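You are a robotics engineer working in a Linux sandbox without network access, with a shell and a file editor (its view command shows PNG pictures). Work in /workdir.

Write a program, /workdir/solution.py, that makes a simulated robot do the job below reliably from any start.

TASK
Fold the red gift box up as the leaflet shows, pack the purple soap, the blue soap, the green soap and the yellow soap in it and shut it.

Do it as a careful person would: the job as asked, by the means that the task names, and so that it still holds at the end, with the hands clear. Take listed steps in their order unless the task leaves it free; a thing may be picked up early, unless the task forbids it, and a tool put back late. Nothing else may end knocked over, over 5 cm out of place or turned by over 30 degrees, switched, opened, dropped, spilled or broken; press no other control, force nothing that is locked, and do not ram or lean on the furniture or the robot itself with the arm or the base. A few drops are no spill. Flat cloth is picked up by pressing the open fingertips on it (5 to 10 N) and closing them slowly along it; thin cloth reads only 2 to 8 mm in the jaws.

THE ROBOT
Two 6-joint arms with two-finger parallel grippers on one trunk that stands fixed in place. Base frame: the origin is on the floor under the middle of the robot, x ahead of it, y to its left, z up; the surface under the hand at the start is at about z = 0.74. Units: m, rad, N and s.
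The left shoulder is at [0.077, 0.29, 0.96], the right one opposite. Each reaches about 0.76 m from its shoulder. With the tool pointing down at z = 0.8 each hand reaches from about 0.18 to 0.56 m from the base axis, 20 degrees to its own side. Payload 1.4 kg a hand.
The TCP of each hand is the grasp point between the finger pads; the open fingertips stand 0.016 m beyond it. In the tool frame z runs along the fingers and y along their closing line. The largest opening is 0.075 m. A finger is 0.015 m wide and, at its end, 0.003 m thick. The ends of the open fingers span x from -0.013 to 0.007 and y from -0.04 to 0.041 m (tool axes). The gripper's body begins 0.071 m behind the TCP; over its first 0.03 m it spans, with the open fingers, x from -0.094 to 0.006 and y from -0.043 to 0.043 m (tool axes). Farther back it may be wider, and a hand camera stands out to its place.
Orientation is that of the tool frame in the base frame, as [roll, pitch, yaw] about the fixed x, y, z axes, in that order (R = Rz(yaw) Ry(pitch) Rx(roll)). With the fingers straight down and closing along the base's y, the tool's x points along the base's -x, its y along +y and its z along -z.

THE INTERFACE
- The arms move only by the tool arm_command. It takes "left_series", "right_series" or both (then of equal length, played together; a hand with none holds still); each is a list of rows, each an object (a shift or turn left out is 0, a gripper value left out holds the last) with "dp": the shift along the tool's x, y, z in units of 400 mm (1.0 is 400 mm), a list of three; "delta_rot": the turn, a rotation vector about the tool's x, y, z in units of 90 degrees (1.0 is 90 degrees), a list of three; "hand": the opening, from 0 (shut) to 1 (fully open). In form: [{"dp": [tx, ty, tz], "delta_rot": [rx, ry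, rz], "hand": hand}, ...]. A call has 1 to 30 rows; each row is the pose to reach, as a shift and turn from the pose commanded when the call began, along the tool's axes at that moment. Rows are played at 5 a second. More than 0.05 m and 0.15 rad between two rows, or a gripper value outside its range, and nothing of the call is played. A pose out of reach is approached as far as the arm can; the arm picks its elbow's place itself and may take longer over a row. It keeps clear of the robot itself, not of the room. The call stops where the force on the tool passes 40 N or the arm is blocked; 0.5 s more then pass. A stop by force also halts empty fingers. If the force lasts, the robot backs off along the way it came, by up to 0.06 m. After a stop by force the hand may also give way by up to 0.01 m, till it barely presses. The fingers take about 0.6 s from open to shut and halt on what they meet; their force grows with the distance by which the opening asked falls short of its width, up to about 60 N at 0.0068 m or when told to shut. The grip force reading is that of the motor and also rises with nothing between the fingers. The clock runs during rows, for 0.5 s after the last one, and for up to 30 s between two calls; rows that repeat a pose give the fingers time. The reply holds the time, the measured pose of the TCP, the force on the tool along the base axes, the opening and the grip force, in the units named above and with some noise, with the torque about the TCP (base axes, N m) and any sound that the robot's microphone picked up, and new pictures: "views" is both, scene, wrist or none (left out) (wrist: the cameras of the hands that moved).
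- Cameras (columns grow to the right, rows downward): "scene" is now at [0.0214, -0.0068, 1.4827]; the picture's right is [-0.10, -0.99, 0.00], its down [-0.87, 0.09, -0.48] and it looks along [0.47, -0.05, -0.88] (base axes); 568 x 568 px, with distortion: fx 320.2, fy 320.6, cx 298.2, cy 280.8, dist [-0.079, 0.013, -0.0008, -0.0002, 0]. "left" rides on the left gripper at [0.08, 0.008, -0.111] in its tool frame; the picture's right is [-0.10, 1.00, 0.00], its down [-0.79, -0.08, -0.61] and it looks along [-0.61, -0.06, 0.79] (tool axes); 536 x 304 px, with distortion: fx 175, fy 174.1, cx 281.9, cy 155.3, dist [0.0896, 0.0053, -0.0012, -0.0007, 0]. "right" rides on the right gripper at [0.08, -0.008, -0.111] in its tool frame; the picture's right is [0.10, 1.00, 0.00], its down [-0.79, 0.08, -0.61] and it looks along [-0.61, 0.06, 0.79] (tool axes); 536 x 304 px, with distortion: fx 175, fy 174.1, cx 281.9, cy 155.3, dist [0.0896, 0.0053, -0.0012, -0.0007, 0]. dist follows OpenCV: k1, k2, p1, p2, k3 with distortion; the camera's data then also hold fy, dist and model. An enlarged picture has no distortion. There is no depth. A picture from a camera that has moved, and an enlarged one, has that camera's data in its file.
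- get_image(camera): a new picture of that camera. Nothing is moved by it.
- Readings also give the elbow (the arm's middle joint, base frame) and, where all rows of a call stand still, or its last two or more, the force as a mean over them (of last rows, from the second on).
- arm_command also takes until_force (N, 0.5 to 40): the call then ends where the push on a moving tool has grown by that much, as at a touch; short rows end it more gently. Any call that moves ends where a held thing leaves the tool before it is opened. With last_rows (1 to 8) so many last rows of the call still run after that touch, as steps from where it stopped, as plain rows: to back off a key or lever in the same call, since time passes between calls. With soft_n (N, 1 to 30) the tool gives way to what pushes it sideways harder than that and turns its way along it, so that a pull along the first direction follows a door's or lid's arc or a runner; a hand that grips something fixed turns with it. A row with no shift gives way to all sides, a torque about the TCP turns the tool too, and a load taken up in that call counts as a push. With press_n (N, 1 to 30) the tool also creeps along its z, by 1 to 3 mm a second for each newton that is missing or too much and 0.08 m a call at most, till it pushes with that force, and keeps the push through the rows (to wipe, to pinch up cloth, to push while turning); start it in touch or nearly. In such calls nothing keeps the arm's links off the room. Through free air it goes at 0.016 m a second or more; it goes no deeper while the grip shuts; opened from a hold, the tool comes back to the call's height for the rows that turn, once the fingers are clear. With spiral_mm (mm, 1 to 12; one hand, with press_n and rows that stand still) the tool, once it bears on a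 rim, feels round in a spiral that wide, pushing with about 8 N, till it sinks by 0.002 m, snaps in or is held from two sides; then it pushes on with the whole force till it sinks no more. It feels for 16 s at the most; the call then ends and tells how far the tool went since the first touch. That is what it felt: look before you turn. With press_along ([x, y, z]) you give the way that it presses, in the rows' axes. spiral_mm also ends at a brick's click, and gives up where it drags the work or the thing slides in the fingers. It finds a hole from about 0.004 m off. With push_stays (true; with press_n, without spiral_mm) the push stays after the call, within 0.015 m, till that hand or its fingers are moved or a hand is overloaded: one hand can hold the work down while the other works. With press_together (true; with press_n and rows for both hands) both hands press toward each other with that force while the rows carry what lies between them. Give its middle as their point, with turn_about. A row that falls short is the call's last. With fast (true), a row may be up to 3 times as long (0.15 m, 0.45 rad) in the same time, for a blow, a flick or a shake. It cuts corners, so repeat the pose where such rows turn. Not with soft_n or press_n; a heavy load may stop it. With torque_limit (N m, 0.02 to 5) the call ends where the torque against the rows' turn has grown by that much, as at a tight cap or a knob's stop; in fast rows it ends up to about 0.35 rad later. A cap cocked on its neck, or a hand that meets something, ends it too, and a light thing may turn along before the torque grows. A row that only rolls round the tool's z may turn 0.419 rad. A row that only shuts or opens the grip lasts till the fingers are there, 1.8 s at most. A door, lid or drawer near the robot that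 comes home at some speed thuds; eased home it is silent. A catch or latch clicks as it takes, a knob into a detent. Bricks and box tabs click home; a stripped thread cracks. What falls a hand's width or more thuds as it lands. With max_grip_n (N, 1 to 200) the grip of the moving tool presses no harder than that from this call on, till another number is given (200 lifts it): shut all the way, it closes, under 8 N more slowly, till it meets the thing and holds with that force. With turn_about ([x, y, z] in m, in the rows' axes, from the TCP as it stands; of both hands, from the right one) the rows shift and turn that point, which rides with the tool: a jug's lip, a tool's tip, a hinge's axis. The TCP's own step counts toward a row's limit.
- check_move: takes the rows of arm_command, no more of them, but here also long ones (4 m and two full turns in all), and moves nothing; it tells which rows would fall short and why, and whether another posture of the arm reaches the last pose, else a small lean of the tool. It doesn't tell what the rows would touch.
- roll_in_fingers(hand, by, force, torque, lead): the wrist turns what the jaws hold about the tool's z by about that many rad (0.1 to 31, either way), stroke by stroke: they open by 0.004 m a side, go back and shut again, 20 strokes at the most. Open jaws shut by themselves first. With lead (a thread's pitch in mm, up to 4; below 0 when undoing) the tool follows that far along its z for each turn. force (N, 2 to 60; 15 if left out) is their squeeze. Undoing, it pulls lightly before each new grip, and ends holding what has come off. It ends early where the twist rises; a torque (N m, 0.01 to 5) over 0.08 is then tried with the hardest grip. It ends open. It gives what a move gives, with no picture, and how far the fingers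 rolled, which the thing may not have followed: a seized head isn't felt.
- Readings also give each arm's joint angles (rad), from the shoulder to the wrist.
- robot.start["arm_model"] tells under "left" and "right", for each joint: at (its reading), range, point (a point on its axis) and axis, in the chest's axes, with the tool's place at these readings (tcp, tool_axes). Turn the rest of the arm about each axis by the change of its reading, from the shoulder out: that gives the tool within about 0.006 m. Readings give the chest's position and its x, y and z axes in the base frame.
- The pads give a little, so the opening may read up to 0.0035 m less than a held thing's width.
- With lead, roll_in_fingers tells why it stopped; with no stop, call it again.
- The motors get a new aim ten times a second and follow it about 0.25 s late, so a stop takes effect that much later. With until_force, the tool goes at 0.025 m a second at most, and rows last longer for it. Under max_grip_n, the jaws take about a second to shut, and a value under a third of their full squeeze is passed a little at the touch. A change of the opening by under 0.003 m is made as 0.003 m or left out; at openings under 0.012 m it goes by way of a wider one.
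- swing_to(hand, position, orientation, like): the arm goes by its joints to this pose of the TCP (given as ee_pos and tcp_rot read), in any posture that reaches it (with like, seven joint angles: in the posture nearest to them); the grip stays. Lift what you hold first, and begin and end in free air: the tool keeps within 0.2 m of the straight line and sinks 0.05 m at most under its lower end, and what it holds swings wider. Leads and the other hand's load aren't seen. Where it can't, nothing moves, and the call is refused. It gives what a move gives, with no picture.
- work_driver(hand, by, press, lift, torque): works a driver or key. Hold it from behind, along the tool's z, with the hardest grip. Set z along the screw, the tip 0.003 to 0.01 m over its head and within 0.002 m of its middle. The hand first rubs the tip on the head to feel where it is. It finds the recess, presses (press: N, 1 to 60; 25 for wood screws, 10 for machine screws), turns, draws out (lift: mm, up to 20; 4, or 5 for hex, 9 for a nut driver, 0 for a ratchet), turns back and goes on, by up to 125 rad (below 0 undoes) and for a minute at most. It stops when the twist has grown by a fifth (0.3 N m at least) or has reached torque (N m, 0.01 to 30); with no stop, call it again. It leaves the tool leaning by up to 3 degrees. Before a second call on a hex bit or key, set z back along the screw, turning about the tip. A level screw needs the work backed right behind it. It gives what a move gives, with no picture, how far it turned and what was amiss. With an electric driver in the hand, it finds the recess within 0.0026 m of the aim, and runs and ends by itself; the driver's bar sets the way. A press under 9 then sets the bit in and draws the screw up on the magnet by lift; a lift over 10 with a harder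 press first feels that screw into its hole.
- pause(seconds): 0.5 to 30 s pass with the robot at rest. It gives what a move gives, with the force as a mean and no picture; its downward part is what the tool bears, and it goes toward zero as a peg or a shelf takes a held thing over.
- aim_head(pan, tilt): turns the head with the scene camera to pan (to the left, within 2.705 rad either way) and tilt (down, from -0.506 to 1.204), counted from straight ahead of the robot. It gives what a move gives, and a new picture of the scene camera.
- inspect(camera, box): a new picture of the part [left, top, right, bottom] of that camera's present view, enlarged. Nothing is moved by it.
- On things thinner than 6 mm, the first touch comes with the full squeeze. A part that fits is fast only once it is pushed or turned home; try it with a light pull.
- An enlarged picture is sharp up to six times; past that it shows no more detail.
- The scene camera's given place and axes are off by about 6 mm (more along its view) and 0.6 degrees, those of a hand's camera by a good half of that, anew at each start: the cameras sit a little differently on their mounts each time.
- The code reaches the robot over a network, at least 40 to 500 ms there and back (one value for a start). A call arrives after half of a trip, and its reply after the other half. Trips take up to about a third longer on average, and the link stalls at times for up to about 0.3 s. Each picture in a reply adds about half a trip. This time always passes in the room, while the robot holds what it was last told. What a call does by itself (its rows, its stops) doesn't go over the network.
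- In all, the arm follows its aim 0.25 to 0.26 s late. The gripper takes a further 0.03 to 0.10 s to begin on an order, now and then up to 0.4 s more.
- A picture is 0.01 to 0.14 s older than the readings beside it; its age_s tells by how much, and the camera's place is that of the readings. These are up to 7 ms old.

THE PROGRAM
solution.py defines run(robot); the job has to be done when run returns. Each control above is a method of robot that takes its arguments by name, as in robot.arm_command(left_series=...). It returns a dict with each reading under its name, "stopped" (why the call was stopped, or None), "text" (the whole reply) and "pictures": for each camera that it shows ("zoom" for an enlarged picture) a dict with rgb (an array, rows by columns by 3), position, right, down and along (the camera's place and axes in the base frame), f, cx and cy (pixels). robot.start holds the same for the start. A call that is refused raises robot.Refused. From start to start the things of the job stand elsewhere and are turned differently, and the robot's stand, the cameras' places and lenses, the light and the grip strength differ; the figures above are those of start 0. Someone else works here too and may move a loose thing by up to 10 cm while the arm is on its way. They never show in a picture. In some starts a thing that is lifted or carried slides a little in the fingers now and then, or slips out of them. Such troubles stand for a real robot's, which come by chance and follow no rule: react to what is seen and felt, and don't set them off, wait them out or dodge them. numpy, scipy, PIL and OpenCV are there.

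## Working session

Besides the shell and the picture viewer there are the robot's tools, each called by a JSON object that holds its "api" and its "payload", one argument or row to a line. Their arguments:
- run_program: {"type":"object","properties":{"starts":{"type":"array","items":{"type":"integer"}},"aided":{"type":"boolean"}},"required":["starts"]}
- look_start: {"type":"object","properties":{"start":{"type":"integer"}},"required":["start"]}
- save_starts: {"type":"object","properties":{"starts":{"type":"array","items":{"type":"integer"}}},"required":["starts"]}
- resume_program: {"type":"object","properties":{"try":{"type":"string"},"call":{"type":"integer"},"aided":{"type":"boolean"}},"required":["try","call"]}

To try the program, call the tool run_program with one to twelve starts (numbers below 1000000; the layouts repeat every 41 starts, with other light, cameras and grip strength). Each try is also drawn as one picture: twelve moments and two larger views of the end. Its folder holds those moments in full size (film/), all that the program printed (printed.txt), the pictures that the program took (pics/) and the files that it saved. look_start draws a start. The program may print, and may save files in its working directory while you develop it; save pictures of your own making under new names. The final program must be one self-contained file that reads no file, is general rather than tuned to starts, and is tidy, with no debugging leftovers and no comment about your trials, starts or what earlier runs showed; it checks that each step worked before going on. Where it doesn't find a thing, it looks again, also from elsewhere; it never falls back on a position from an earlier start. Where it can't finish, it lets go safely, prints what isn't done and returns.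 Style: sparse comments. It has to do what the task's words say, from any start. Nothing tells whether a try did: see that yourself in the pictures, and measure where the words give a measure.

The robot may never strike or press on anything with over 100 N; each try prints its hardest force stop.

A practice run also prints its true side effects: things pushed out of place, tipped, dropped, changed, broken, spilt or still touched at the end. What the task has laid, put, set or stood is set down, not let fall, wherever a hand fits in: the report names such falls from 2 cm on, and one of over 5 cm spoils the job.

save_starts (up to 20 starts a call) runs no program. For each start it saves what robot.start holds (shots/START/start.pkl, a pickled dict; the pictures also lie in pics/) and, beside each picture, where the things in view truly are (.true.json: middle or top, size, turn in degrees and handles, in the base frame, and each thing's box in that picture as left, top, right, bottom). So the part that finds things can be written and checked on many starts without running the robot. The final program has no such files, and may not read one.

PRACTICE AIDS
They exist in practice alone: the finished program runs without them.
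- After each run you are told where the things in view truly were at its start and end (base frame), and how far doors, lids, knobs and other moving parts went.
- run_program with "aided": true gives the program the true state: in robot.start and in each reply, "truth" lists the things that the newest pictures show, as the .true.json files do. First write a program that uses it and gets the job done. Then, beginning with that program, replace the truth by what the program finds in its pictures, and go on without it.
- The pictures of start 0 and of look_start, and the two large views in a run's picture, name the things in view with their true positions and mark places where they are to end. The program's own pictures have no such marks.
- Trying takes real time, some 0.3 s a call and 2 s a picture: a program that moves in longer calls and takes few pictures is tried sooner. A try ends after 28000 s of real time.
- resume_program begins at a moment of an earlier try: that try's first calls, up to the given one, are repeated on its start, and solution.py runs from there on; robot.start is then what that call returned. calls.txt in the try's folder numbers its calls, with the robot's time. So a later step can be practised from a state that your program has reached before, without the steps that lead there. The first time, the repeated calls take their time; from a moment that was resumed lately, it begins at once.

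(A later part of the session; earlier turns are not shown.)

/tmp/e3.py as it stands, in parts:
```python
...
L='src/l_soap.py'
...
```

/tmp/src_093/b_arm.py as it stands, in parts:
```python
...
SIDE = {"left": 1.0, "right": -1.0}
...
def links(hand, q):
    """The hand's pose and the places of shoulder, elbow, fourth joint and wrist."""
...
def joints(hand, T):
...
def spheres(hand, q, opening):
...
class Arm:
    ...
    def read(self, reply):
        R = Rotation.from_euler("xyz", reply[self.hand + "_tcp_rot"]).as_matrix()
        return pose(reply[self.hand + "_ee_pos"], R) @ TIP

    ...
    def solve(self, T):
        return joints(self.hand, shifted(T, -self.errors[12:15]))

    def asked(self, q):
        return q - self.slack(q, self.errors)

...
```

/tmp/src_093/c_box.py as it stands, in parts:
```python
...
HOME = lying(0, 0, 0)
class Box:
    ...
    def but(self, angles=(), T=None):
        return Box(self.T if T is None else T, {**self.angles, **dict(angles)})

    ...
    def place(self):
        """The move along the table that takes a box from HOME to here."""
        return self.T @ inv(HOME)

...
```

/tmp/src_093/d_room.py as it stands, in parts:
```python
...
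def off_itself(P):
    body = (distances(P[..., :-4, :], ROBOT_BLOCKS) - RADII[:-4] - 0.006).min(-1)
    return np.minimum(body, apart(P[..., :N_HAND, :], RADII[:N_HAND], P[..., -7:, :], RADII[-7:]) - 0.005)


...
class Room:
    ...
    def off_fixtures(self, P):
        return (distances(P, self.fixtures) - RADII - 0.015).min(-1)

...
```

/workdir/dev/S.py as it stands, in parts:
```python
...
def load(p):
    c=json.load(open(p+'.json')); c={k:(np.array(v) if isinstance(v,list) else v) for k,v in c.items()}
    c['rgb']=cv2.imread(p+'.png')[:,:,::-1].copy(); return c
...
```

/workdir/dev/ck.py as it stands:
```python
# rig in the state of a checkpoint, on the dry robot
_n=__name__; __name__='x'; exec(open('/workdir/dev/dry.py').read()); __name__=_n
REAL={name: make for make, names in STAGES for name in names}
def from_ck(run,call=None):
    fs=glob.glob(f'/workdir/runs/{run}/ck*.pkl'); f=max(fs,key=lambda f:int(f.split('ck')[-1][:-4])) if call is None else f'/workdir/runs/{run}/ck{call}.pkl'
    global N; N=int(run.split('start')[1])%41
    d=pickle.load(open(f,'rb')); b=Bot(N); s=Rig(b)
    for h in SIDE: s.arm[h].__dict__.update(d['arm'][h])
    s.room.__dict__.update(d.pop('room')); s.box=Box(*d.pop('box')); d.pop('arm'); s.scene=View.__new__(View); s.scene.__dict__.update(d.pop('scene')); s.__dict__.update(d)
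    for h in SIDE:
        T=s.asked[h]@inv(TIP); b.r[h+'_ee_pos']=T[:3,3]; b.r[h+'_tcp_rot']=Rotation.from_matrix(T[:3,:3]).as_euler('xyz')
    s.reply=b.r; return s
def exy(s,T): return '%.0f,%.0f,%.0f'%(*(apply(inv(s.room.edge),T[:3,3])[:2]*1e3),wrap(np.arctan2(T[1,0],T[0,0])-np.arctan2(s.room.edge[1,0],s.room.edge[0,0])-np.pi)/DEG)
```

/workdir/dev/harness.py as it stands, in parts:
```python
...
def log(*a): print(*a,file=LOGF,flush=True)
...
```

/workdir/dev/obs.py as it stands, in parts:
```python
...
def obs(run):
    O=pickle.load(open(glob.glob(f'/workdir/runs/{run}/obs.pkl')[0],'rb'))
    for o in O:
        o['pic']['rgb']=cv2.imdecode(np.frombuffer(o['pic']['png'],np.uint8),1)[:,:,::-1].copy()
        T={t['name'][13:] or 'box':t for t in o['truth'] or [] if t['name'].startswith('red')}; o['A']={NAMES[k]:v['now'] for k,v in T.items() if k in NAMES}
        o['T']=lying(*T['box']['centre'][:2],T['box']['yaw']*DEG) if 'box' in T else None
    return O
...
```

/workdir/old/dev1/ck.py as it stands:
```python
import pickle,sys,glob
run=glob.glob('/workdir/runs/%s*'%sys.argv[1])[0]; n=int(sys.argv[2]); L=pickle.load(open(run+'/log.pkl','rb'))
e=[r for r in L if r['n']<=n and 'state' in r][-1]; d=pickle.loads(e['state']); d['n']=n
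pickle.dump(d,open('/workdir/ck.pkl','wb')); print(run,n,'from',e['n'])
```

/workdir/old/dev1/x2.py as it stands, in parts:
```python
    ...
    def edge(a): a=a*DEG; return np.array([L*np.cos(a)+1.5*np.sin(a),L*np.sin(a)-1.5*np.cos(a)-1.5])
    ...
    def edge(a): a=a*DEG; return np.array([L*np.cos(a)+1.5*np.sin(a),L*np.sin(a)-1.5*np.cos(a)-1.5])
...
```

```bash
cd /workdir && cat src/b_arm.py | sed -n 1,100p; grep -A1 "^CK 688\|^CK 700\|^CK 806\|^CK 108\|^CK 502" runs/093_start94/log.txt | cut -c1-200
```

```text
# A hand's pose is that of the point between its fingertips.
SIDE = {"left": 1.0, "right": -1.0}
OTHER = {"left": "right", "right": "left"}
TIP = pose([-0.003, 0, 0.016])
WRIST = np.array([-0.0408, 0, -0.1824])
LOW = np.array([-2.583, -1.536, 0.035, -1.536, 0.035, -2.059])
HIGH = np.array([3.019, 2.059, 3.054, 1.536, 3.107, 2.059])
UPPER, FORE, NECK, KINK, JAWS = 0.264, 0.2522, 0.074, 0.2402, 0.075
UNSEEN_GIVE = np.array([0.3, 0.3, 0.3, 0.14, 0.12, 0.1])
STIFFNESS = np.array([280, 320, 260, 13.5, 13, 10]) / (1 + UNSEEN_GIVE)

# Spheres (x, y, z, radius) that fill a finger and the rest of the hand.
FINGER = MM * np.array([
    [5, 1.5, -2, 2], [-5, 1.5, -2, 2], [5, 3, -15, 3], [-6, 3, -15, 3], [-18, 3, -15, 3], [3, 6, -30, 6],
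    [-14, 5, -30, 5], [-31, 5, -30, 5], [0, 11, -48, 9], [-25, 10, -48, 9], [-48, 8, -48, 8],
    [-2, 16, -66, 11], [-30, 16, -66, 11], [-58, 14, -66, 11], [-80, 12, -75, 11]])
PALM = MM * np.array([[x, y, -100, 18] for x in (-6, -41, -76) for y in (-28, 0, 28)]
                     + [[-41, 0, -135, 36], [83, 0, -127, 17], [55, 0, -135, 8], [28, 0, -140, 8]])
LINK_RADII = MM * np.array([40, 36, 30, 36, 46, 38, 38, 40, 42, 48, 44, 44, 44, 60])
N_FINGERS = 2 * len(FINGER)
N_HAND = N_FINGERS + len(PALM)
RADII = np.r_[FINGER[:, 3], FINGER[:, 3], PALM[:, 3], LINK_RADII]
ENDS = np.flatnonzero(np.tile(FINGER[:, 2] > -0.02, 2))


def links(hand, q):
    """The hand's pose and the places of shoulder, elbow, fourth joint and wrist."""
    s = SIDE[hand]
    q = np.asarray(q, float)
    a, b, c, d, e, f = (q[..., i, None] for i in range(6))
    out = np.cos(a) * EX - s * np.sin(a) * EY
    across = np.cross(UP, out)

    def bent(angle):
        return out * np.sin(angle) + UP * np.cos(angle)

    shoulder = [0.06, 0.3 * s, 0.96] + 0.02 * out
    elbow = shoulder + UPPER * bent(b)
    fourth = elbow + FORE * bent(b + c - KINK)
    u = bent(b + c + d)
    wrist = fourth + NECK * u
    z = u * np.sin(e) - s * across * np.cos(e)
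    x = np.cross(across, u)
    x = x * np.cos(f) - s * np.cross(z, x) * np.sin(f)
    R = np.stack([x, np.cross(z, x), z], -1)
    return pose(wrist - R @ WRIST, R), shoulder, elbow, fourth, wrist


def joints(hand, T):
    s = SIDE[hand]
    R = T[..., :3, :3]
    d = T[..., :3, 3] + R @ WRIST - [0.06, 0.3 * s, 0.96]
    out = unit(d * [1, 1, 0])
    across, x, z = np.cross(UP, out), R[..., 0], R[..., 2]
    pitch = np.arctan2(dot(z, out), z[..., 2]) % (2 * np.pi)
    u = out * np.sin(pitch)[..., None] + UP * np.cos(pitch)[..., None]
    x0 = np.cross(across, u)
    e = d - NECK * u - 0.02 * out
    reach = np.linalg.norm(e, axis=-1)
    bend = np.arccos(np.clip((reach ** 2 - UPPER ** 2 - FORE ** 2) / (2 * UPPER * FORE), -1, 1))
    second = np.arctan2(dot(e, out), e[..., 2]) - np.arctan2(FORE * np.sin(bend), UPPER + FORE * np.cos(bend))
    return np.stack([-s * np.arctan2(out[..., 1], out[..., 0]), second, bend + KINK, pitch - second - bend - KINK,
                     np.pi / 2 + s * np.arcsin(np.clip(dot(z, across), -1, 1)),
                     -s * np.arctan2(dot(np.cross(x0, x), z), dot(x0, x))], -1)


def leeway(q):
    """How far a posture is from the joints' limits and from full stretch, in about millimetres."""
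    room = np.minimum(q - LOW - [0, 0, 0, 0, 0.2, 0], HIGH - q - [0, 0, 0, 0, 0.2, 0]).min(-1)
    reach = np.sqrt(UPPER ** 2 + FORE ** 2 + 2 * UPPER * FORE * np.cos(np.maximum(q[..., 2] - KINK, 0)))
    return np.minimum(room * 80, (UPPER + FORE - 0.0035 - reach) * 480)


def give(hand, q, load):
    """How far the soft joints yield when the fingertips exert this force and torque."""
    T, shoulder, elbow, fourth, wrist = links(hand, q)
    s = SIDE[hand]
    foot = np.array([0.06, 0.3 * s, 0.96])
    across = np.cross(UP, unit(shoulder - foot))
    axes = -s * UP, across, across, across, s * np.cross(unit(wrist - fourth), across), -s * T[..., :3, 2]
    return np.stack([dot(axis, np.cross(T[..., :3, 3] - point, load[..., :3]) + load[..., 3:])
                     for axis, point in zip(axes, (foot, shoulder, elbow, fourth, wrist, wrist))], -1) / STIFFNESS


def hand_spheres(T, opening):
    sideways = np.r_[np.ones(len(FINGER)), -np.ones(len(FINGER)), np.zeros(len(PALM))][:, None] * EY
    P = np.r_[FINGER[:, :3], FINGER[:, :3] * [1, -1, 1], PALM[:, :3]]
    P = P + sideways * np.asarray(opening)[..., None, None] / 2
    return P @ np.swapaxes(T[..., :3, :3], -1, -2) + T[..., None, :3, 3]


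def spheres(hand, q, opening):
    T, shoulder, elbow, fourth, wrist = links(hand, q)
    motor = unit(np.cross(wrist - fourth, np.cross(UP, shoulder - [0.06, 0.3 * SIDE[hand], 0])))
    arm = [wrist + 0.078 * motor, wrist + 0.04 * motor, wrist, (wrist + fourth) / 2]
    arm += [fourth + (elbow - fourth) * t for t in (0, 0.2, 0.4, 0.6, 0.8)]
    arm += [elbow + (shoulder - elbow) * t for t in (0, 0.25, 0.5, 0.75, 1)]
    return np.concatenate([hand_spheres(T, opening), np.stack(arm, -2)], -2)


CK 108 before side+ t=546 clock=246
  job side+ left z [-0.04  0.17 -0.98] x [0.  1.  0.2] p [107. -35.] | pin [-33. -16.] [ 0.59 -0.37 -0.72] from 0
--
CK 502 before front t=2066 clock=1231
  job front right z [ 0.34  0.   -0.94] x [-0.9  0.  -0.3] p [-46. -89.] | pin [26. 11.] [-0.3  -0.06 -0.95] from 51,49,63
--
CK 688 before lid t=2480 clock=1607
  job lid right z [ 0.   -0.53 -0.85] x [1. 0. 0.] p [  0. 269.] | pin [ -7. -18.] [ 0.09  0.04 -1.  ] from 0,66
--
CK 700 before back t=2505 clock=1632
  job back right z [ 0.   -0.83 -0.56] x [1. 0. 0.] p [  0. 166.] | pin [ 3. -7.] [ 0.01  0.3  -0.95] from 0,22
--
CK 806 before back t=2774 clock=1877
  job back right z [ 0.   -0.66 -0.75] x [1. 0. 0.] p [ 0. 40.] | pin [  0. -92.] [ 0.03  0.8  -0.6 ] from 19,46,68
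```

View /workdir/runs/093_start94/film.png

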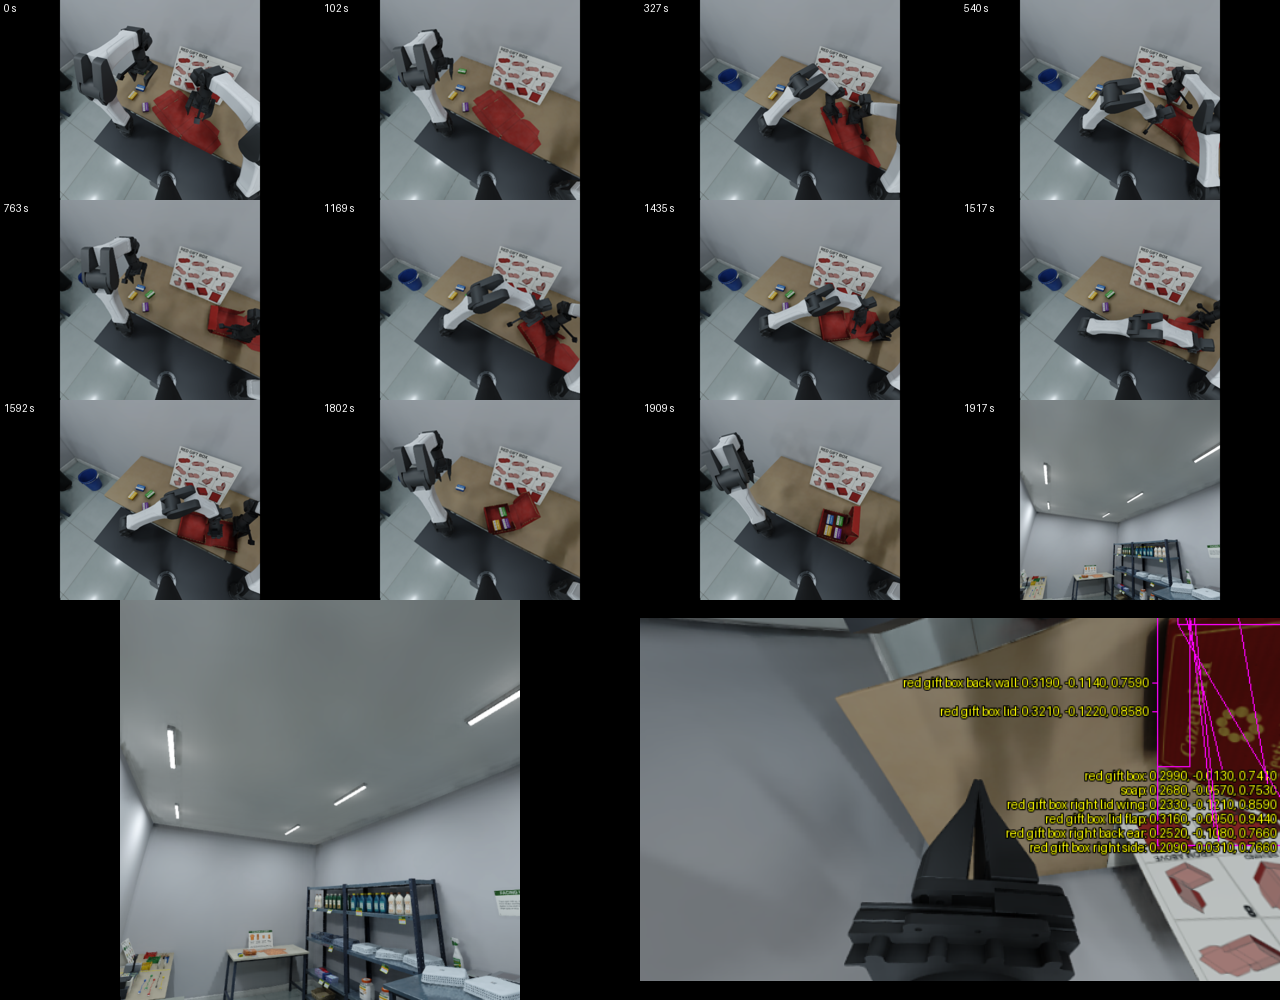

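```bash
cd /workdir && export OMP_NUM_THREADS=1 OPENBLAS_NUM_THREADS=1; cat > dev/t63.py <<'EOF'
exec(open('/workdir/dev/ck.py').read())
import re
def show(run,ck,name,rows):
    s=from_ck(run,ck); L=open(f'runs/{run}/log.txt').read().split('\n'); l=L[[i for i,x in enumerate(L) if x.startswith('CK %d '%ck)][0]+1]
    g=lambda k:np.array([float(v) for v in re.search(k+r' \[([^\]]*)\]',l)[1].split()])
    h='left' if ' left ' in l else 'right'
    job=REAL[name](s.box.but(T=HOME),name,np.random.default_rng(0)); W=job.work; Z=W.poses[:,len(W.boxes)//3]
    k=np.argmin(np.abs(Z[:,:3,2]-g(' z')).sum(1)+np.abs(Z[:,:3,0]-g(' x')).sum(1)+np.abs(Z[:,:2,3]*1e3-g(' p')).sum(1)/50)
    P=s.box.place@W.poses[k]; q=s.arm[h].solve(P); print(run,ck,name,h,s.box.T[:2,3])
    for i in rows:
        S=spheres(h,q[i],W.openings[i]); T,sh,el,fo,wr=links(h,q[i])
        f=W.loads[k,i,:3]
        print(i,q[i].round(2),'wrist r %.0f'%(np.linalg.norm((wr-[0.06,0.3*SIDE[h],0])[:2])*1e3),'tip',(P[i,:3,3]*1e3).round(),'self %.0f fix %.0f'%(off_itself(S)*1e3,s.room.off_fixtures(S)*1e3),f.round())
show('093_start94',688,'lid',range(4,22,2)); show('093_start94',700,'back',range(13,22,1)); show('093_start94',806,'shut',range(18,38,3))
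EOF
python dev/t63.py
```

```text
093_start94 688 lid right [ 0.293 -0.023]
4 [-0.2   0.66  1.93  0.8   1.07 -0.49] wrist r 344 tip [ 354. -298.  764.] self 79 fix 189 [0. 0. 0.]
6 [-0.18  0.65  1.95  0.77  1.06 -0.46] wrist r 340 tip [ 352. -288.  764.] self 77 fix 185 [ 0. -3.  0.]
8 [-0.18  0.62  1.95  0.81  1.06 -0.45] wrist r 340 tip [ 352. -288.  776.] self 80 fix 190 [ 0. -5. -0.]
10 [-0.16  0.51  1.93  0.93  1.05 -0.43] wrist r 337 tip [ 350. -280.  817.] self 95 fix 208 [ 0. -5. -0.]
12 [-0.08  0.38  1.91  1.03  1.04 -0.35] wrist r 328 tip [ 345. -255.  860.] self 100 fix 219 [ 0. -4. -1.]
14 [ 0.08  0.27  1.94  1.02  1.02 -0.17] wrist r 317 tip [ 333. -204.  889.] self 89 fix 220 [ 0. -1.  0.]
16 [0.27 0.21 1.94 0.96 1.05 0.06] wrist r 314 tip [ 322. -150.  903.] self 96 fix 220 [ 0. -1.  0.]
18 [0.37 0.2  1.93 0.93 1.08 0.17] wrist r 317 tip [ 316. -124.  906.] self 106 fix 223 [0. 0. 0.]
20 [ 0.18  0.23  1.95  0.98  1.03 -0.05] wrist r 314 tip [ 327. -176.  895.] self 91 fix 217 [0. 0. 0.]
093_start94 700 back right [ 0.29  -0.014]
13 [ 0.01  0.84  2.05  0.54  0.62 -0.34] wrist r 315 tip [ 323. -172.  742.] self 54 fix 145 [ 0.  0. -4.]
14 [ 0.01  0.84  2.05  0.54  0.62 -0.34] wrist r 315 tip [ 323. -172.  742.] self 54 fix 145 [ 0.  0. -4.]
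15 [ 0.01  0.83  2.06  0.53  0.62 -0.33] wrist r 315 tip [ 322. -170.  742.] self 53 fix 144 [0. 0. 0.]
16 [ 0.04  0.82  2.08  0.47  0.61 -0.28] wrist r 313 tip [ 320. -160.  742.] self 51 fix 138 [0. 0. 0.]
17 [ 0.07  0.81  2.1   0.43  0.61 -0.24] wrist r 312 tip [ 319. -152.  743.] self 49 fix 133 [ 0. -2. -1.]
18 [ 0.08  0.81  2.1   0.41  0.61 -0.22] wrist r 311 tip [ 318. -150.  743.] self 49 fix 131 [ 0. -4. -1.]
19 [ 0.09  0.81  2.11  0.4   0.6  -0.21] wrist r 311 tip [ 318. -147.  743.] self 48 fix 130 [ 0. -6. -1.]
20 [ 0.1   0.8   2.12  0.38  0.6  -0.19] wrist r 311 tip [ 317. -144.  743.] self 48 fix 128 [ 0. -8.  2.]
21 [ 0.11  0.8   2.13  0.35  0.6  -0.16] wrist r 310 tip [ 316. -139.  743.] self 47 fix 125 [ 0. -7.  5.]
093_start94 806 shut right [ 0.299 -0.022]
18 [0.69 0.43 1.96 0.53 1.17 0.53] wrist r 358 tip [297. -16. 827.] self 71 fix 209 [ 0. -1. -1.]
21 [0.69 0.43 1.96 0.53 1.17 0.53] wrist r 358 tip [297. -16. 827.] self 71 fix 209 [ 0. -1. -1.]
24 [0.69 0.43 1.96 0.53 1.17 0.53] wrist r 358 tip [297. -16. 827.] self 71 fix 209 [ 0. -1. -1.]
27 [0.69 0.43 1.96 0.53 1.17 0.53] wrist r 358 tip [297. -16. 827.] self 71 fix 209 [ 0. -2. -2.]
30 [0.71 0.48 1.97 0.46 1.17 0.54] wrist r 361 tip [296. -10. 807.] self 53 fix 199 [ 0. -3. -6.]
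33 [0.71 0.49 1.98 0.44 1.18 0.54] wrist r 361 tip [296.  -9. 802.] self 49 fix 196 [ 0. -2. -4.]
36 [0.71 0.52 1.99 0.4  1.18 0.55] wrist r 361 tip [296.  -9. 791.] self 39 fix 190 [ 0. -2. -7.]
```

```bash
cd /workdir && export OMP_NUM_THREADS=1 OPENBLAS_NUM_THREADS=1; cat > dev/t64.py <<'EOF'
exec(open('/workdir/dev/ck.py').read())
O=pickle.load(open('runs/093_start94/obs.pkl','rb'))
s=from_ck('093_start94',537)
for o in O:
    if 495<o['n']<562 or 690<o['n']<700:
        r=o['reply']; print(o['n'],o['tag'],np.round(r['right_joint angles'],2),np.round(r['right_ee_pos'],3),np.round(r['right_elbow'],3),np.round(r['right_force']),'| L',np.round(r['left_ee_pos'],2))
print(s.room.leaflet[0][0][:3,3],s.room.edge[:3,0], s.room.edge[:3,3]); print(joints('right',s.asked['right']))
EOF
python dev/t64.py; grep -v "^!" runs/093_start94/printed.txt | tail -5 | cut -c1-300; ls runs/093_start94/film
```

```text
496 box [-0.62  0.08  0.    1.78  1.19  1.58  0.02] [ 0.282 -0.458  0.967] [ 0.094 -0.324  1.223] [-2.  1. -2.] | L [0.33 0.4  0.96]
497 soaps [-0.62  0.08  0.    1.78  1.19  1.58  0.02] [ 0.282 -0.458  0.967] [ 0.094 -0.324  1.223] [-2.  1. -2.] | L [0.33 0.4  0.96]
499 still [-0.62  0.08  0.    1.78  1.19  1.58  0.02] [ 0.282 -0.458  0.967] [ 0.094 -0.324  1.223] [0. 0. 0.] | L [ 0.26 -0.1   0.83]
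502 box [-0.62  0.08  0.    1.78  1.19  1.58  0.02] [ 0.282 -0.458  0.967] [ 0.094 -0.324  1.223] [ 1.  1. -1.] | L [0.33 0.4  0.96]
505 still [ 0.52  0.87  0.    1.04  1.24  1.26 -1.82] [ 0.473 -0.051  0.861] [ 0.252 -0.19   1.131] [-7. -4. -1.] | L [ 0.31 -0.1   0.8 ]
536 box [-1.15  0.26  0.    1.66  1.18  1.5  -0.5 ] [ 0.178 -0.584  0.943] [ 0.097 -0.381  1.215] [1. 1. 1.] | L [0.33 0.4  0.96]
537 soaps [-1.15  0.26  0.    1.66  1.18  1.5  -0.5 ] [ 0.178 -0.584  0.943] [ 0.097 -0.381  1.215] [1. 1. 1.] | L [0.33 0.4  0.96]
539 still [-1.15  0.26  0.    1.67  1.18  1.5  -0.5 ] [ 0.178 -0.584  0.943] [ 0.097 -0.381  1.215] [1. 2. 0.] | L [ 0.28 -0.05  0.82]
543 box [-1.47 -0.11  0.    1.98  1.18  1.58 -0.03] [ 0.08  -0.522  0.964] [ 0.059 -0.292  1.222] [-1. -3.  1.] | L [0.33 0.4  0.97]
546 still [ 0.53 -0.04  0.    2.46  0.65  1.32 -1.21] [ 0.248 -0.187  0.834] [ 0.067 -0.296  1.224] [-2. -2. -0.] | L [ 0.36 -0.09  0.8 ]
559 box [-0.34  0.09  0.    1.76  1.2   1.59  0.05] [ 0.319 -0.392  0.97 ] [ 0.102 -0.315  1.223] [1. 0. 0.] | L [0.33 0.4  0.97]
560 soaps [-0.34  0.09  0.    1.76  1.2   1.59  0.05] [ 0.319 -0.392  0.97 ] [ 0.102 -0.315  1.223] [1. 0. 0.] | L [0.33 0.4  0.97]
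691 still [-0.29  0.58  0.    1.8   0.96  1.11 -0.53] [ 0.358 -0.332  0.822] [ 0.219 -0.347  1.18 ] [-3.  1.  1.] | L [0.3 0.  0.8]
699 box [-0.32 -0.14  0.    1.99  1.2   1.58  0.07] [ 0.261 -0.366  0.967] [ 0.045 -0.295  1.222] [ 0. -0. -0.] | L [0.25 0.52 0.97]
[0.649 0.068 0.871] [1.    0.009 0.   ] [0.198 0.002 0.74 ]
[-1.146  0.264  1.666  1.183  1.505 -0.499]
cal10 cal9 pkL(4) side-L=85 tow tow side+L !115:stop=0 side+L=85 VIS[be+-29/-13] fe+L=77 VIS[be+-29/-13] tow VIS[be+-29/-13] fe-R=81 VIS[be+-29/-13] tow frontL=38,18,3 VIS[inner3/15] rollL prs !242:slip prs prs prs prs=52,53,67 tow rollL=53,52,66 rollL=53,51,65 tow rollL=53,51,65 tow VIS[fe+91/82] r
00_0s.png
01_102s.png
02_327s.png
03_540s.png
04_763s.png
05_1169s.png
06_1435s.png
07_1517s.png
08_1592s.png
09_1802s.png
10_1909s.png
11_1917s.png
```

```bash
cd /workdir && cat > solution.py <<'EOF'
import cv2, numpy as np
def run(robot):
    out=[]
    for pan in (1.5,-0.7,-1.5):
        out.append(robot.aim_head(pan=pan,tilt=0.55)['pictures']['scene']['rgb'])
    cv2.imwrite('around.png',np.hstack(out)[:,:,::-1])
    robot.aim_head(pan=2.6,tilt=-0.4)
EOF
```

```text
(no output)
```

{"api": "run_program", "payload": {
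  "starts": [12,26,39,0,1],
  "aided": true
}}

```text
start 12: the program ran to its end; ended at 10 s after 4 calls; force stops 0; side effects: none; picture: runs/094_start12/film.png
truly, at the start (base frame, m): red gift box middle [0.351, 0.117, 0.741], turned 156.0 degrees; soap middle [0.27, 0.339, 0.75], turned -143.0 degrees; red gift box inside top [0.351, 0.116, 0.743], turned 156.0 degrees; soap middle [0.396, 0.469, 0.75], turned -81.0 degrees; soap middle [0.555, 0.561, 0.75], turned -75.0 degrees; soap middle [0.308, 0.481, 0.75], turned 178.0 degrees; red gift box back wall middle [0.306, 0.016, 0.741], turned to -0.0 degrees (shut 90.0, open 0.0); red gift box lid middle [0.263, -0.08, 0.741], turned to -0.0 degrees (shut 90.0, open 0.0); red gift box right back ear middle [0.201, 0.064, 0.741], turned to 0.0 degrees (shut 90.0, open 0.0); red gift box right lid wing middle [0.165, -0.04, 0.741], turned to 0.0 degrees (shut 90.0, open 0.0); red gift box left back ear middle [0.412, -0.03, 0.741], turned to 0.0 degrees (shut 90.0, open 0.0); red gift box left lid wing middle [0.358, -0.126, 0.741], turned to 0.0 degrees (shut 90.0, open 0.0); red gift box right side middle [0.246, 0.165, 0.741], turned to 0.0 degrees (shut 90.0, open 0.0); red gift box lid flap middle [0.222, -0.172, 0.741], turned to 0.0 degrees (shut 90.0, open 0.0); red gift box left side middle [0.457, 0.07, 0.741], turned to 0.0 degrees (shut 90.0, open 0.0); red gift box front wall middle [0.396, 0.219, 0.741], turned to -0.0 degrees (shut 90.0, open 0.0)
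truly, at the end (base frame, m): red gift box middle [0.351, 0.117, 0.741], turned 156.0 degrees; soap middle [0.27, 0.339, 0.75], turned -143.0 degrees; red gift box inside top [0.351, 0.116, 0.743], turned 156.0 degrees; soap middle [0.396, 0.469, 0.75], turned -81.0 degrees; soap middle [0.555, 0.561, 0.75], turned -75.0 degrees; soap middle [0.308, 0.481, 0.75], turned 178.0 degrees; red gift box back wall middle [0.306, 0.016, 0.741], turned to -0.0 degrees (shut 90.0, open 0.0); red gift box lid middle [0.263, -0.08, 0.741], turned to -0.0 degrees (shut 90.0, open 0.0); red gift box right back ear middle [0.201, 0.064, 0.741], turned to 0.0 degrees (shut 90.0, open 0.0); red gift box right lid wing middle [0.165, -0.04, 0.741], turned to 0.0 degrees (shut 90.0, open 0.0); red gift box left back ear middle [0.412, -0.03, 0.741], turned to 0.0 degrees (shut 90.0, open 0.0); red gift box left lid wing middle [0.358, -0.126, 0.741], turned to 0.0 degrees (shut 90.0, open 0.0); red gift box right side middle [0.246, 0.165, 0.741], turned to 0.0 degrees (shut 90.0, open 0.0); red gift box lid flap middle [0.222, -0.172, 0.741], turned to 0.0 degrees (shut 90.0, open 0.0); red gift box left side middle [0.457, 0.07, 0.741], turned to 0.0 degrees (shut 90.0, open 0.0); red gift box front wall middle [0.396, 0.219, 0.741], turned to -0.0 degrees (shut 90.0, open 0.0)
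truly, parts that move: red gift box back wall turns from 90 (shut) to 0 (open) degrees: -0 at the start, -0 to -0 on the way, -0 at the end; red gift box lid turns from 90 (shut) to 0 (open) degrees: -0 at the start, -0 to -0 on the way, -0 at the end; red gift box right back ear turns from 90 (shut) to 0 (open) degrees: 0 at the start, 0 to 0 on the way, 0 at the end; red gift box right lid wing turns from 90 (shut) to 0 (open) degrees: 0 at the start, 0 to 0 on the way, 0 at the end; red gift box left back ear turns from 90 (shut) to 0 (open) degrees: 0 at the start, 0 to 0 on the way, 0 at the end; red gift box left lid wing turns from 90 (shut) to 0 (open) degrees: 0 at the start, 0 to 0 on the way, 0 at the end; red gift box right side turns from 90 (shut) to 0 (open) degrees: 0 at the start, 0 to 0 on the way, 0 at the end; red gift box lid flap turns from 90 (shut) to 0 (open) degrees: 0 at the start, 0 to 0 on the way, 0 at the end

start 26: the program ran to its end; ended at 12 s after 4 calls; force stops 0; side effects: none; picture: runs/094_start26/film.png
truly, at the start (base frame, m): red gift box middle [0.345, 0.168, 0.741], turned 169.0 degrees; soap middle [0.288, 0.456, 0.75], turned -57.0 degrees; red gift box inside top [0.345, 0.166, 0.743], turned 169.0 degrees; soap middle [0.395, 0.471, 0.75], turned 144.0 degrees; soap middle [0.395, 0.575, 0.75], turned -58.0 degrees; soap middle [0.527, 0.494, 0.75], turned -169.0 degrees; red gift box back wall middle [0.325, 0.059, 0.741], turned to -0.0 degrees (shut 90.0, open 0.0); red gift box lid middle [0.305, -0.045, 0.741], turned to 0.0 degrees (shut 90.0, open 0.0); red gift box right back ear middle [0.211, 0.081, 0.741], turned to 0.0 degrees (shut 90.0, open 0.0); red gift box right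 lid wing middle [0.201, -0.028, 0.741], turned to 0.0 degrees (shut 90.0, open 0.0); red gift box left lid wing middle [0.408, -0.068, 0.741], turned to 0.0 degrees (shut 90.0, open 0.0); red gift box lid flap middle [0.286, -0.144, 0.741], turned to 0.0 degrees (shut 90.0, open 0.0); red gift box right side middle [0.231, 0.189, 0.741], turned to 0.0 degrees (shut 90.0, open 0.0); red gift box left back ear middle [0.438, 0.038, 0.741], turned to 0.0 degrees (shut 90.0, open 0.0); red gift box left side middle [0.459, 0.146, 0.741], turned to 0.0 degrees (shut 90.0, open 0.0); red gift box front wall middle [0.366, 0.276, 0.741], turned to -0.0 degrees (shut 90.0, open 0.0)
truly, at the end (base frame, m): red gift box middle [0.345, 0.168, 0.741], turned 169.0 degrees; soap middle [0.288, 0.456, 0.75], turned -57.0 degrees; red gift box inside top [0.345, 0.166, 0.743], turned 169.0 degrees; soap middle [0.395, 0.471, 0.75], turned 144.0 degrees; soap middle [0.395, 0.575, 0.75], turned -58.0 degrees; soap middle [0.527, 0.494, 0.75], turned -169.0 degrees; red gift box back wall middle [0.325, 0.059, 0.741], turned to -0.0 degrees (shut 90.0, open 0.0); red gift box lid middle [0.305, -0.045, 0.741], turned to 0.0 degrees (shut 90.0, open 0.0); red gift box right back ear middle [0.211, 0.081, 0.741], turned to 0.0 degrees (shut 90.0, open 0.0); red gift box right lid wing middle [0.201, -0.028, 0.741], turned to 0.0 degrees (shut 90.0, open 0.0); red gift box left lid wing middle [0.408, -0.068, 0.741], turned to 0.0 degrees (shut 90.0, open 0.0); red gift box lid flap middle [0.286, -0.144, 0.741], turned to 0.0 degrees (shut 90.0, open 0.0); red gift box right side middle [0.231, 0.189, 0.741], turned to 0.0 degrees (shut 90.0, open 0.0); red gift box left back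 ear middle [0.438, 0.038, 0.741], turned to 0.0 degrees (shut 90.0, open 0.0); red gift box left side middle [0.459, 0.146, 0.741], turned to 0.0 degrees (shut 90.0, open 0.0); red gift box front wall middle [0.366, 0.276, 0.741], turned to -0.0 degrees (shut 90.0, open 0.0)
truly, parts that move: red gift box back wall turns from 90 (shut) to 0 (open) degrees: -0 at the start, -0 to -0 on the way, -0 at the end; red gift box lid turns from 90 (shut) to 0 (open) degrees: 0 at the start, 0 to 0 on the way, 0 at the end; red gift box right back ear turns from 90 (shut) to 0 (open) degrees: 0 at the start, 0 to 0 on the way, 0 at the end; red gift box right lid wing turns from 90 (shut) to 0 (open) degrees: 0 at the start, 0 to 0 on the way, 0 at the end; red gift box left lid wing turns from 90 (shut) to 0 (open) degrees: 0 at the start, 0 to 0 on the way, 0 at the end; red gift box lid flap turns from 90 (shut) to 0 (open) degrees: 0 at the start, 0 to 0 on the way, 0 at the end; red gift box right side turns from 90 (shut) to 0 (open) degrees: 0 at the start, 0 to 0 on the way, 0 at the end; red gift box left back ear turns from 90 (shut) to 0 (open) degrees: 0 at the start, 0 to 0 on the way, 0 at the end

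start 39: the program ran to its end; ended at 11 s after 4 calls; force stops 0; side effects: none; picture: runs/094_start39/film.png
truly, at the start (base frame, m): red gift box middle [0.354, 0.14, 0.741], turned -178.0 degrees; soap middle [0.391, 0.539, 0.75], turned 174.0 degrees; red gift box inside top [0.354, 0.138, 0.743], turned -178.0 degrees; soap middle [0.294, 0.355, 0.75], turned -171.0 degrees; soap middle [0.481, 0.601, 0.75], turned 103.0 degrees; soap middle [0.485, 0.432, 0.75], turned 85.0 degrees; red gift box right back ear middle [0.243, 0.025, 0.741], turned to 0.0 degrees (shut 90.0, open 0.0); red gift box back wall middle [0.359, 0.029, 0.741], turned to -0.0 degrees (shut 90.0, open 0.0); red gift box right lid wing middle [0.257, -0.084, 0.741], turned to 0.0 degrees (shut 90.0, open 0.0); red gift box right side middle [0.239, 0.135, 0.741], turned to 0.0 degrees (shut 90.0, open 0.0); red gift box lid middle [0.363, -0.076, 0.741], turned to 0.0 degrees (shut 90.0, open 0.0); red gift box inner wall middle [0.348, 0.305, 0.741], turned to 0.0 degrees (shut 90.0, open 0.0); red gift box wall top middle [0.349, 0.278, 0.741], turned to -0.0 degrees (shut 90.0, open 0.0); red gift box left back ear middle [0.474, 0.034, 0.741], turned to 0.0 degrees (shut 90.0, open 0.0); red gift box front wall middle [0.35, 0.25, 0.741], turned to -0.0 degrees (shut 90.0, open 0.0); red gift box lid flap middle [0.367, -0.177, 0.741], turned to 0.0 degrees (shut 90.0, open 0.0)
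truly, at the end (base frame, m): red gift box middle [0.354, 0.14, 0.741], turned -178.0 degrees; soap middle [0.391, 0.539, 0.75], turned 174.0 degrees; red gift box inside top [0.354, 0.138, 0.743], turned -178.0 degrees; soap middle [0.294, 0.355, 0.75], turned -171.0 degrees; soap middle [0.481, 0.601, 0.75], turned 103.0 degrees; soap middle [0.485, 0.432, 0.75], turned 85.0 degrees; red gift box right back ear middle [0.243, 0.025, 0.741], turned to 0.0 degrees (shut 90.0, open 0.0); red gift box back wall middle [0.359, 0.029, 0.741], turned to -0.0 degrees (shut 90.0, open 0.0); red gift box right lid wing middle [0.257, -0.084, 0.741], turned to 0.0 degrees (shut 90.0, open 0.0); red gift box right side middle [0.239, 0.135, 0.741], turned to 0.0 degrees (shut 90.0, open 0.0); red gift box lid middle [0.363, -0.076, 0.741], turned to 0.0 degrees (shut 90.0, open 0.0); red gift box inner wall middle [0.348, 0.305, 0.741], turned to 0.0 degrees (shut 90.0, open 0.0); red gift box wall top middle [0.349, 0.278, 0.741], turned to -0.0 degrees (shut 90.0, open 0.0); red gift box left back ear middle [0.474, 0.034, 0.741], turned to 0.0 degrees (shut 90.0, open 0.0); red gift box front wall middle [0.35, 0.25, 0.741], turned to -0.0 degrees (shut 90.0, open 0.0); red gift box lid flap middle [0.367, -0.177, 0.741], turned to 0.0 degrees (shut 90.0, open 0.0)
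truly, parts that move: red gift box right back ear turns from 90 (shut) to 0 (open) degrees: 0 at the start, 0 to 0 on the way, 0 at the end; red gift box back wall turns from 90 (shut) to 0 (open) degrees: -0 at the start, -0 to -0 on the way, -0 at the end; red gift box right lid wing turns from 90 (shut) to 0 (open) degrees: 0 at the start, 0 to 0 on the way, 0 at the end; red gift box right side turns from 90 (shut) to 0 (open) degrees: 0 at the start, 0 to 0 on the way, 0 at the end; red gift box lid turns from 90 (shut) to 0 (open) degrees: 0 at the start, 0 to 0 on the way, 0 at the end; red gift box inner wall turns from 90 (shut) to 0 (open) degrees: 0 at the start, 0 to 0 on the way, 0 at the end; red gift box wall top turns from 90 (shut) to 0 (open) degrees: -0 at the start, -0 to -0 on the way, -0 at the end; red gift box left back ear turns from 90 (shut) to 0 (open) degrees: 0 at the start, 0 to 0 on the way, 0 at the end

start 0: the program ran to its end; ended at 11 s after 4 calls; force stops 0; side effects: none; picture: runs/094_start0/film.png
truly, at the start (base frame, m): red gift box middle [0.401, -0.169, 0.741], turned 145.0 degrees; soap middle [0.552, 0.159, 0.75], turned -144.0 degrees; red gift box inside top [0.4, -0.17, 0.743], turned 145.0 degrees; soap middle [0.399, 0.144, 0.75], turned 167.0 degrees; soap middle [0.341, 0.048, 0.75], turned -33.0 degrees; soap middle [0.546, 0.067, 0.75], turned -100.0 degrees; red gift box right side middle [0.307, -0.102, 0.741], turned to 0.0 degrees (shut 90.0, open 0.0); red gift box right back ear middle [0.243, -0.192, 0.741], turned to 0.0 degrees (shut 90.0, open 0.0); red gift box right front ear middle [0.372, -0.01, 0.741], turned to -0.0 degrees (shut 90.0, open 0.0); red gift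 box back wall middle [0.337, -0.259, 0.741], turned to -0.0 degrees (shut 90.0, open 0.0); red gift box right lid wing middle [0.188, -0.287, 0.741], turned to 0.0 degrees (shut 90.0, open 0.0); red gift box front wall middle [0.466, -0.079, 0.741], turned to -0.0 degrees (shut 90.0, open 0.0); red gift box inner wall middle [0.497, -0.035, 0.741], turned to -0.0 degrees (shut 90.0, open 0.0); red gift box wall top middle [0.481, -0.056, 0.741], turned to -0.0 degrees (shut 90.0, open 0.0); red gift box lid middle [0.276, -0.345, 0.741], turned to 0.0 degrees (shut 90.0, open 0.0); red gift box left side middle [0.496, -0.236, 0.741], turned to 0.0 degrees (shut 90.0, open 0.0)
truly, at the end (base frame, m): red gift box middle [0.401, -0.169, 0.741], turned 145.0 degrees; soap middle [0.552, 0.159, 0.75], turned -144.0 degrees; red gift box inside top [0.4, -0.17, 0.743], turned 145.0 degrees; soap middle [0.399, 0.144, 0.75], turned 167.0 degrees; soap middle [0.341, 0.048, 0.75], turned -33.0 degrees; soap middle [0.546, 0.067, 0.75], turned -100.0 degrees; red gift box right side middle [0.307, -0.102, 0.741], turned to 0.0 degrees (shut 90.0, open 0.0); red gift box right back ear middle [0.243, -0.192, 0.741], turned to 0.0 degrees (shut 90.0, open 0.0); red gift box right front ear middle [0.372, -0.01, 0.741], turned to -0.0 degrees (shut 90.0, open 0.0); red gift box back wall middle [0.337, -0.259, 0.741], turned to -0.0 degrees (shut 90.0, open 0.0); red gift box right lid wing middle [0.188, -0.287, 0.741], turned to 0.0 degrees (shut 90.0, open 0.0); red gift box front wall middle [0.466, -0.079, 0.741], turned to -0.0 degrees (shut 90.0, open 0.0); red gift box inner wall middle [0.497, -0.035, 0.741], turned to -0.0 degrees (shut 90.0, open 0.0); red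 gift box wall top middle [0.481, -0.056, 0.741], turned to -0.0 degrees (shut 90.0, open 0.0); red gift box lid middle [0.276, -0.345, 0.741], turned to 0.0 degrees (shut 90.0, open 0.0); red gift box left side middle [0.496, -0.236, 0.741], turned to 0.0 degrees (shut 90.0, open 0.0)
truly, parts that move: red gift box right side turns from 90 (shut) to 0 (open) degrees: 0 at the start, 0 to 0 on the way, 0 at the end; red gift box right back ear turns from 90 (shut) to 0 (open) degrees: 0 at the start, 0 to 0 on the way, 0 at the end; red gift box right front ear turns from 90 (shut) to 0 (open) degrees: -0 at the start, -0 to -0 on the way, -0 at the end; red gift box back wall turns from 90 (shut) to 0 (open) degrees: -0 at the start, -0 to -0 on the way, -0 at the end; red gift box right lid wing turns from 90 (shut) to 0 (open) degrees: 0 at the start, 0 to 0 on the way, 0 at the end; red gift box front wall turns from 90 (shut) to 0 (open) degrees: -0 at the start, -0 to -0 on the way, -0 at the end; red gift box inner wall turns from 90 (shut) to 0 (open) degrees: -0 at the start, -0 to -0 on the way, -0 at the end; red gift box wall top turns from 90 (shut) to 0 (open) degrees: -0 at the start, -0 to -0 on the way, -0 at the end

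start 1: the program ran to its end; ended at 12 s after 4 calls; force stops 0; side effects: none; picture: runs/094_start1/film.png
truly, at the start (base frame, m): red gift box middle [0.352, -0.116, 0.741], turned 126.0 degrees; soap middle [0.656, 0.167, 0.75], turned -65.0 degrees; red gift box inside top [0.35, -0.117, 0.743], turned 126.0 degrees; soap middle [0.594, -0.001, 0.75], turned 103.0 degrees; soap middle [0.475, 0.075, 0.75], turned 126.0 degrees; soap middle [0.55, 0.132, 0.75], turned 176.0 degrees; red gift box left side middle [0.42, -0.209, 0.741], turned to 0.0 degrees (shut 90.0, open 0.0); red gift box back wall middle [0.262, -0.181, 0.741], turned to -0.0 degrees (shut 90.0, open 0.0); red gift box left back ear middle [0.331, -0.274, 0.741], turned to 0.0 degrees (shut 90.0, open 0.0); gift box leaflet middle [0.478, -0.348, 0.875], turned -135.0 degrees; red gift box right front ear middle [0.374, 0.044, 0.741], turned to -0.0 degrees (shut 90.0, open 0.0); red gift box front wall middle [0.441, -0.05, 0.741], turned to -0.0 degrees (shut 90.0, open 0.0); red gift box left front ear middle [0.511, -0.143, 0.741], turned to -0.0 degrees (shut 90.0, open 0.0); red gift box right side middle [0.283, -0.023, 0.741], turned to 0.0 degrees (shut 90.0, open 0.0); red gift box right back ear middle [0.194, -0.088, 0.741], turned to 0.0 degrees (shut 90.0, open 0.0); red gift box wall top middle [0.463, -0.034, 0.741], turned to -0.0 degrees (shut 90.0, open 0.0)
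truly, at the end (base frame, m): red gift box middle [0.352, -0.116, 0.741], turned 126.0 degrees; soap middle [0.656, 0.167, 0.75], turned -65.0 degrees; red gift box inside top [0.35, -0.117, 0.743], turned 126.0 degrees; soap middle [0.594, -0.001, 0.75], turned 103.0 degrees; soap middle [0.475, 0.075, 0.75], turned 126.0 degrees; soap middle [0.55, 0.132, 0.75], turned 176.0 degrees; red gift box left side middle [0.42, -0.209, 0.741], turned to 0.0 degrees (shut 90.0, open 0.0); red gift box back wall middle [0.262, -0.181, 0.741], turned to -0.0 degrees (shut 90.0, open 0.0); red gift box left back ear middle [0.331, -0.274, 0.741], turned to 0.0 degrees (shut 90.0, open 0.0); gift box leaflet middle [0.478, -0.348, 0.875], turned -135.0 degrees; red gift box right front ear middle [0.374, 0.044, 0.741], turned to -0.0 degrees (shut 90.0, open 0.0); red gift box front wall middle [0.441, -0.05, 0.741], turned to -0.0 degrees (shut 90.0, open 0.0); red gift box left front ear middle [0.511, -0.143, 0.741], turned to -0.0 degrees (shut 90.0, open 0.0); red gift box right side middle [0.283, -0.023, 0.741], turned to 0.0 degrees (shut 90.0, open 0.0); red gift box right back ear middle [0.194, -0.088, 0.741], turned to 0.0 degrees (shut 90.0, open 0.0); red gift box wall top middle [0.463, -0.034, 0.741], turned to -0.0 degrees (shut 90.0, open 0.0)
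truly, parts that move: red gift box left side turns from 90 (shut) to 0 (open) degrees: 0 at the start, 0 to 0 on the way, 0 at the end; red gift box back wall turns from 90 (shut) to 0 (open) degrees: -0 at the start, -0 to -0 on the way, -0 at the end; red gift box left back ear turns from 90 (shut) to 0 (open) degrees: 0 at the start, 0 to 0 on the way, 0 at the end; red gift box right front ear turns from 90 (shut) to 0 (open) degrees: -0 at the start, -0 to -0 on the way, -0 at the end; red gift box front wall turns from 90 (shut) to 0 (open) degrees: -0 at the start, -0 to -0 on the way, -0 at the end; red gift box left front ear turns from 90 (shut) to 0 (open) degrees: -0 at the start, -0 to -0 on the way, -0 at the end; red gift box right side turns from 90 (shut) to 0 (open) degrees: 0 at the start, 0 to 0 on the way, 0 at the end; red gift box right back ear turns from 90 (shut) to 0 (open) degrees: 0 at the start, 0 to 0 on the way, 0 at the end
```

```bash
cd /workdir && python -c "
import cv2,numpy as np
I=[cv2.imread('runs/094_start%d/around.png'%n) for n in (12,26,39,0,1)]
cv2.imwrite('pics/m.png',cv2.resize(np.vstack([cv2.resize(i,(1704,568)) for i in I]),None,fx=0.5,fy=0.5,interpolation=cv2.INTER_AREA))"
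```

```text
(no output)
```

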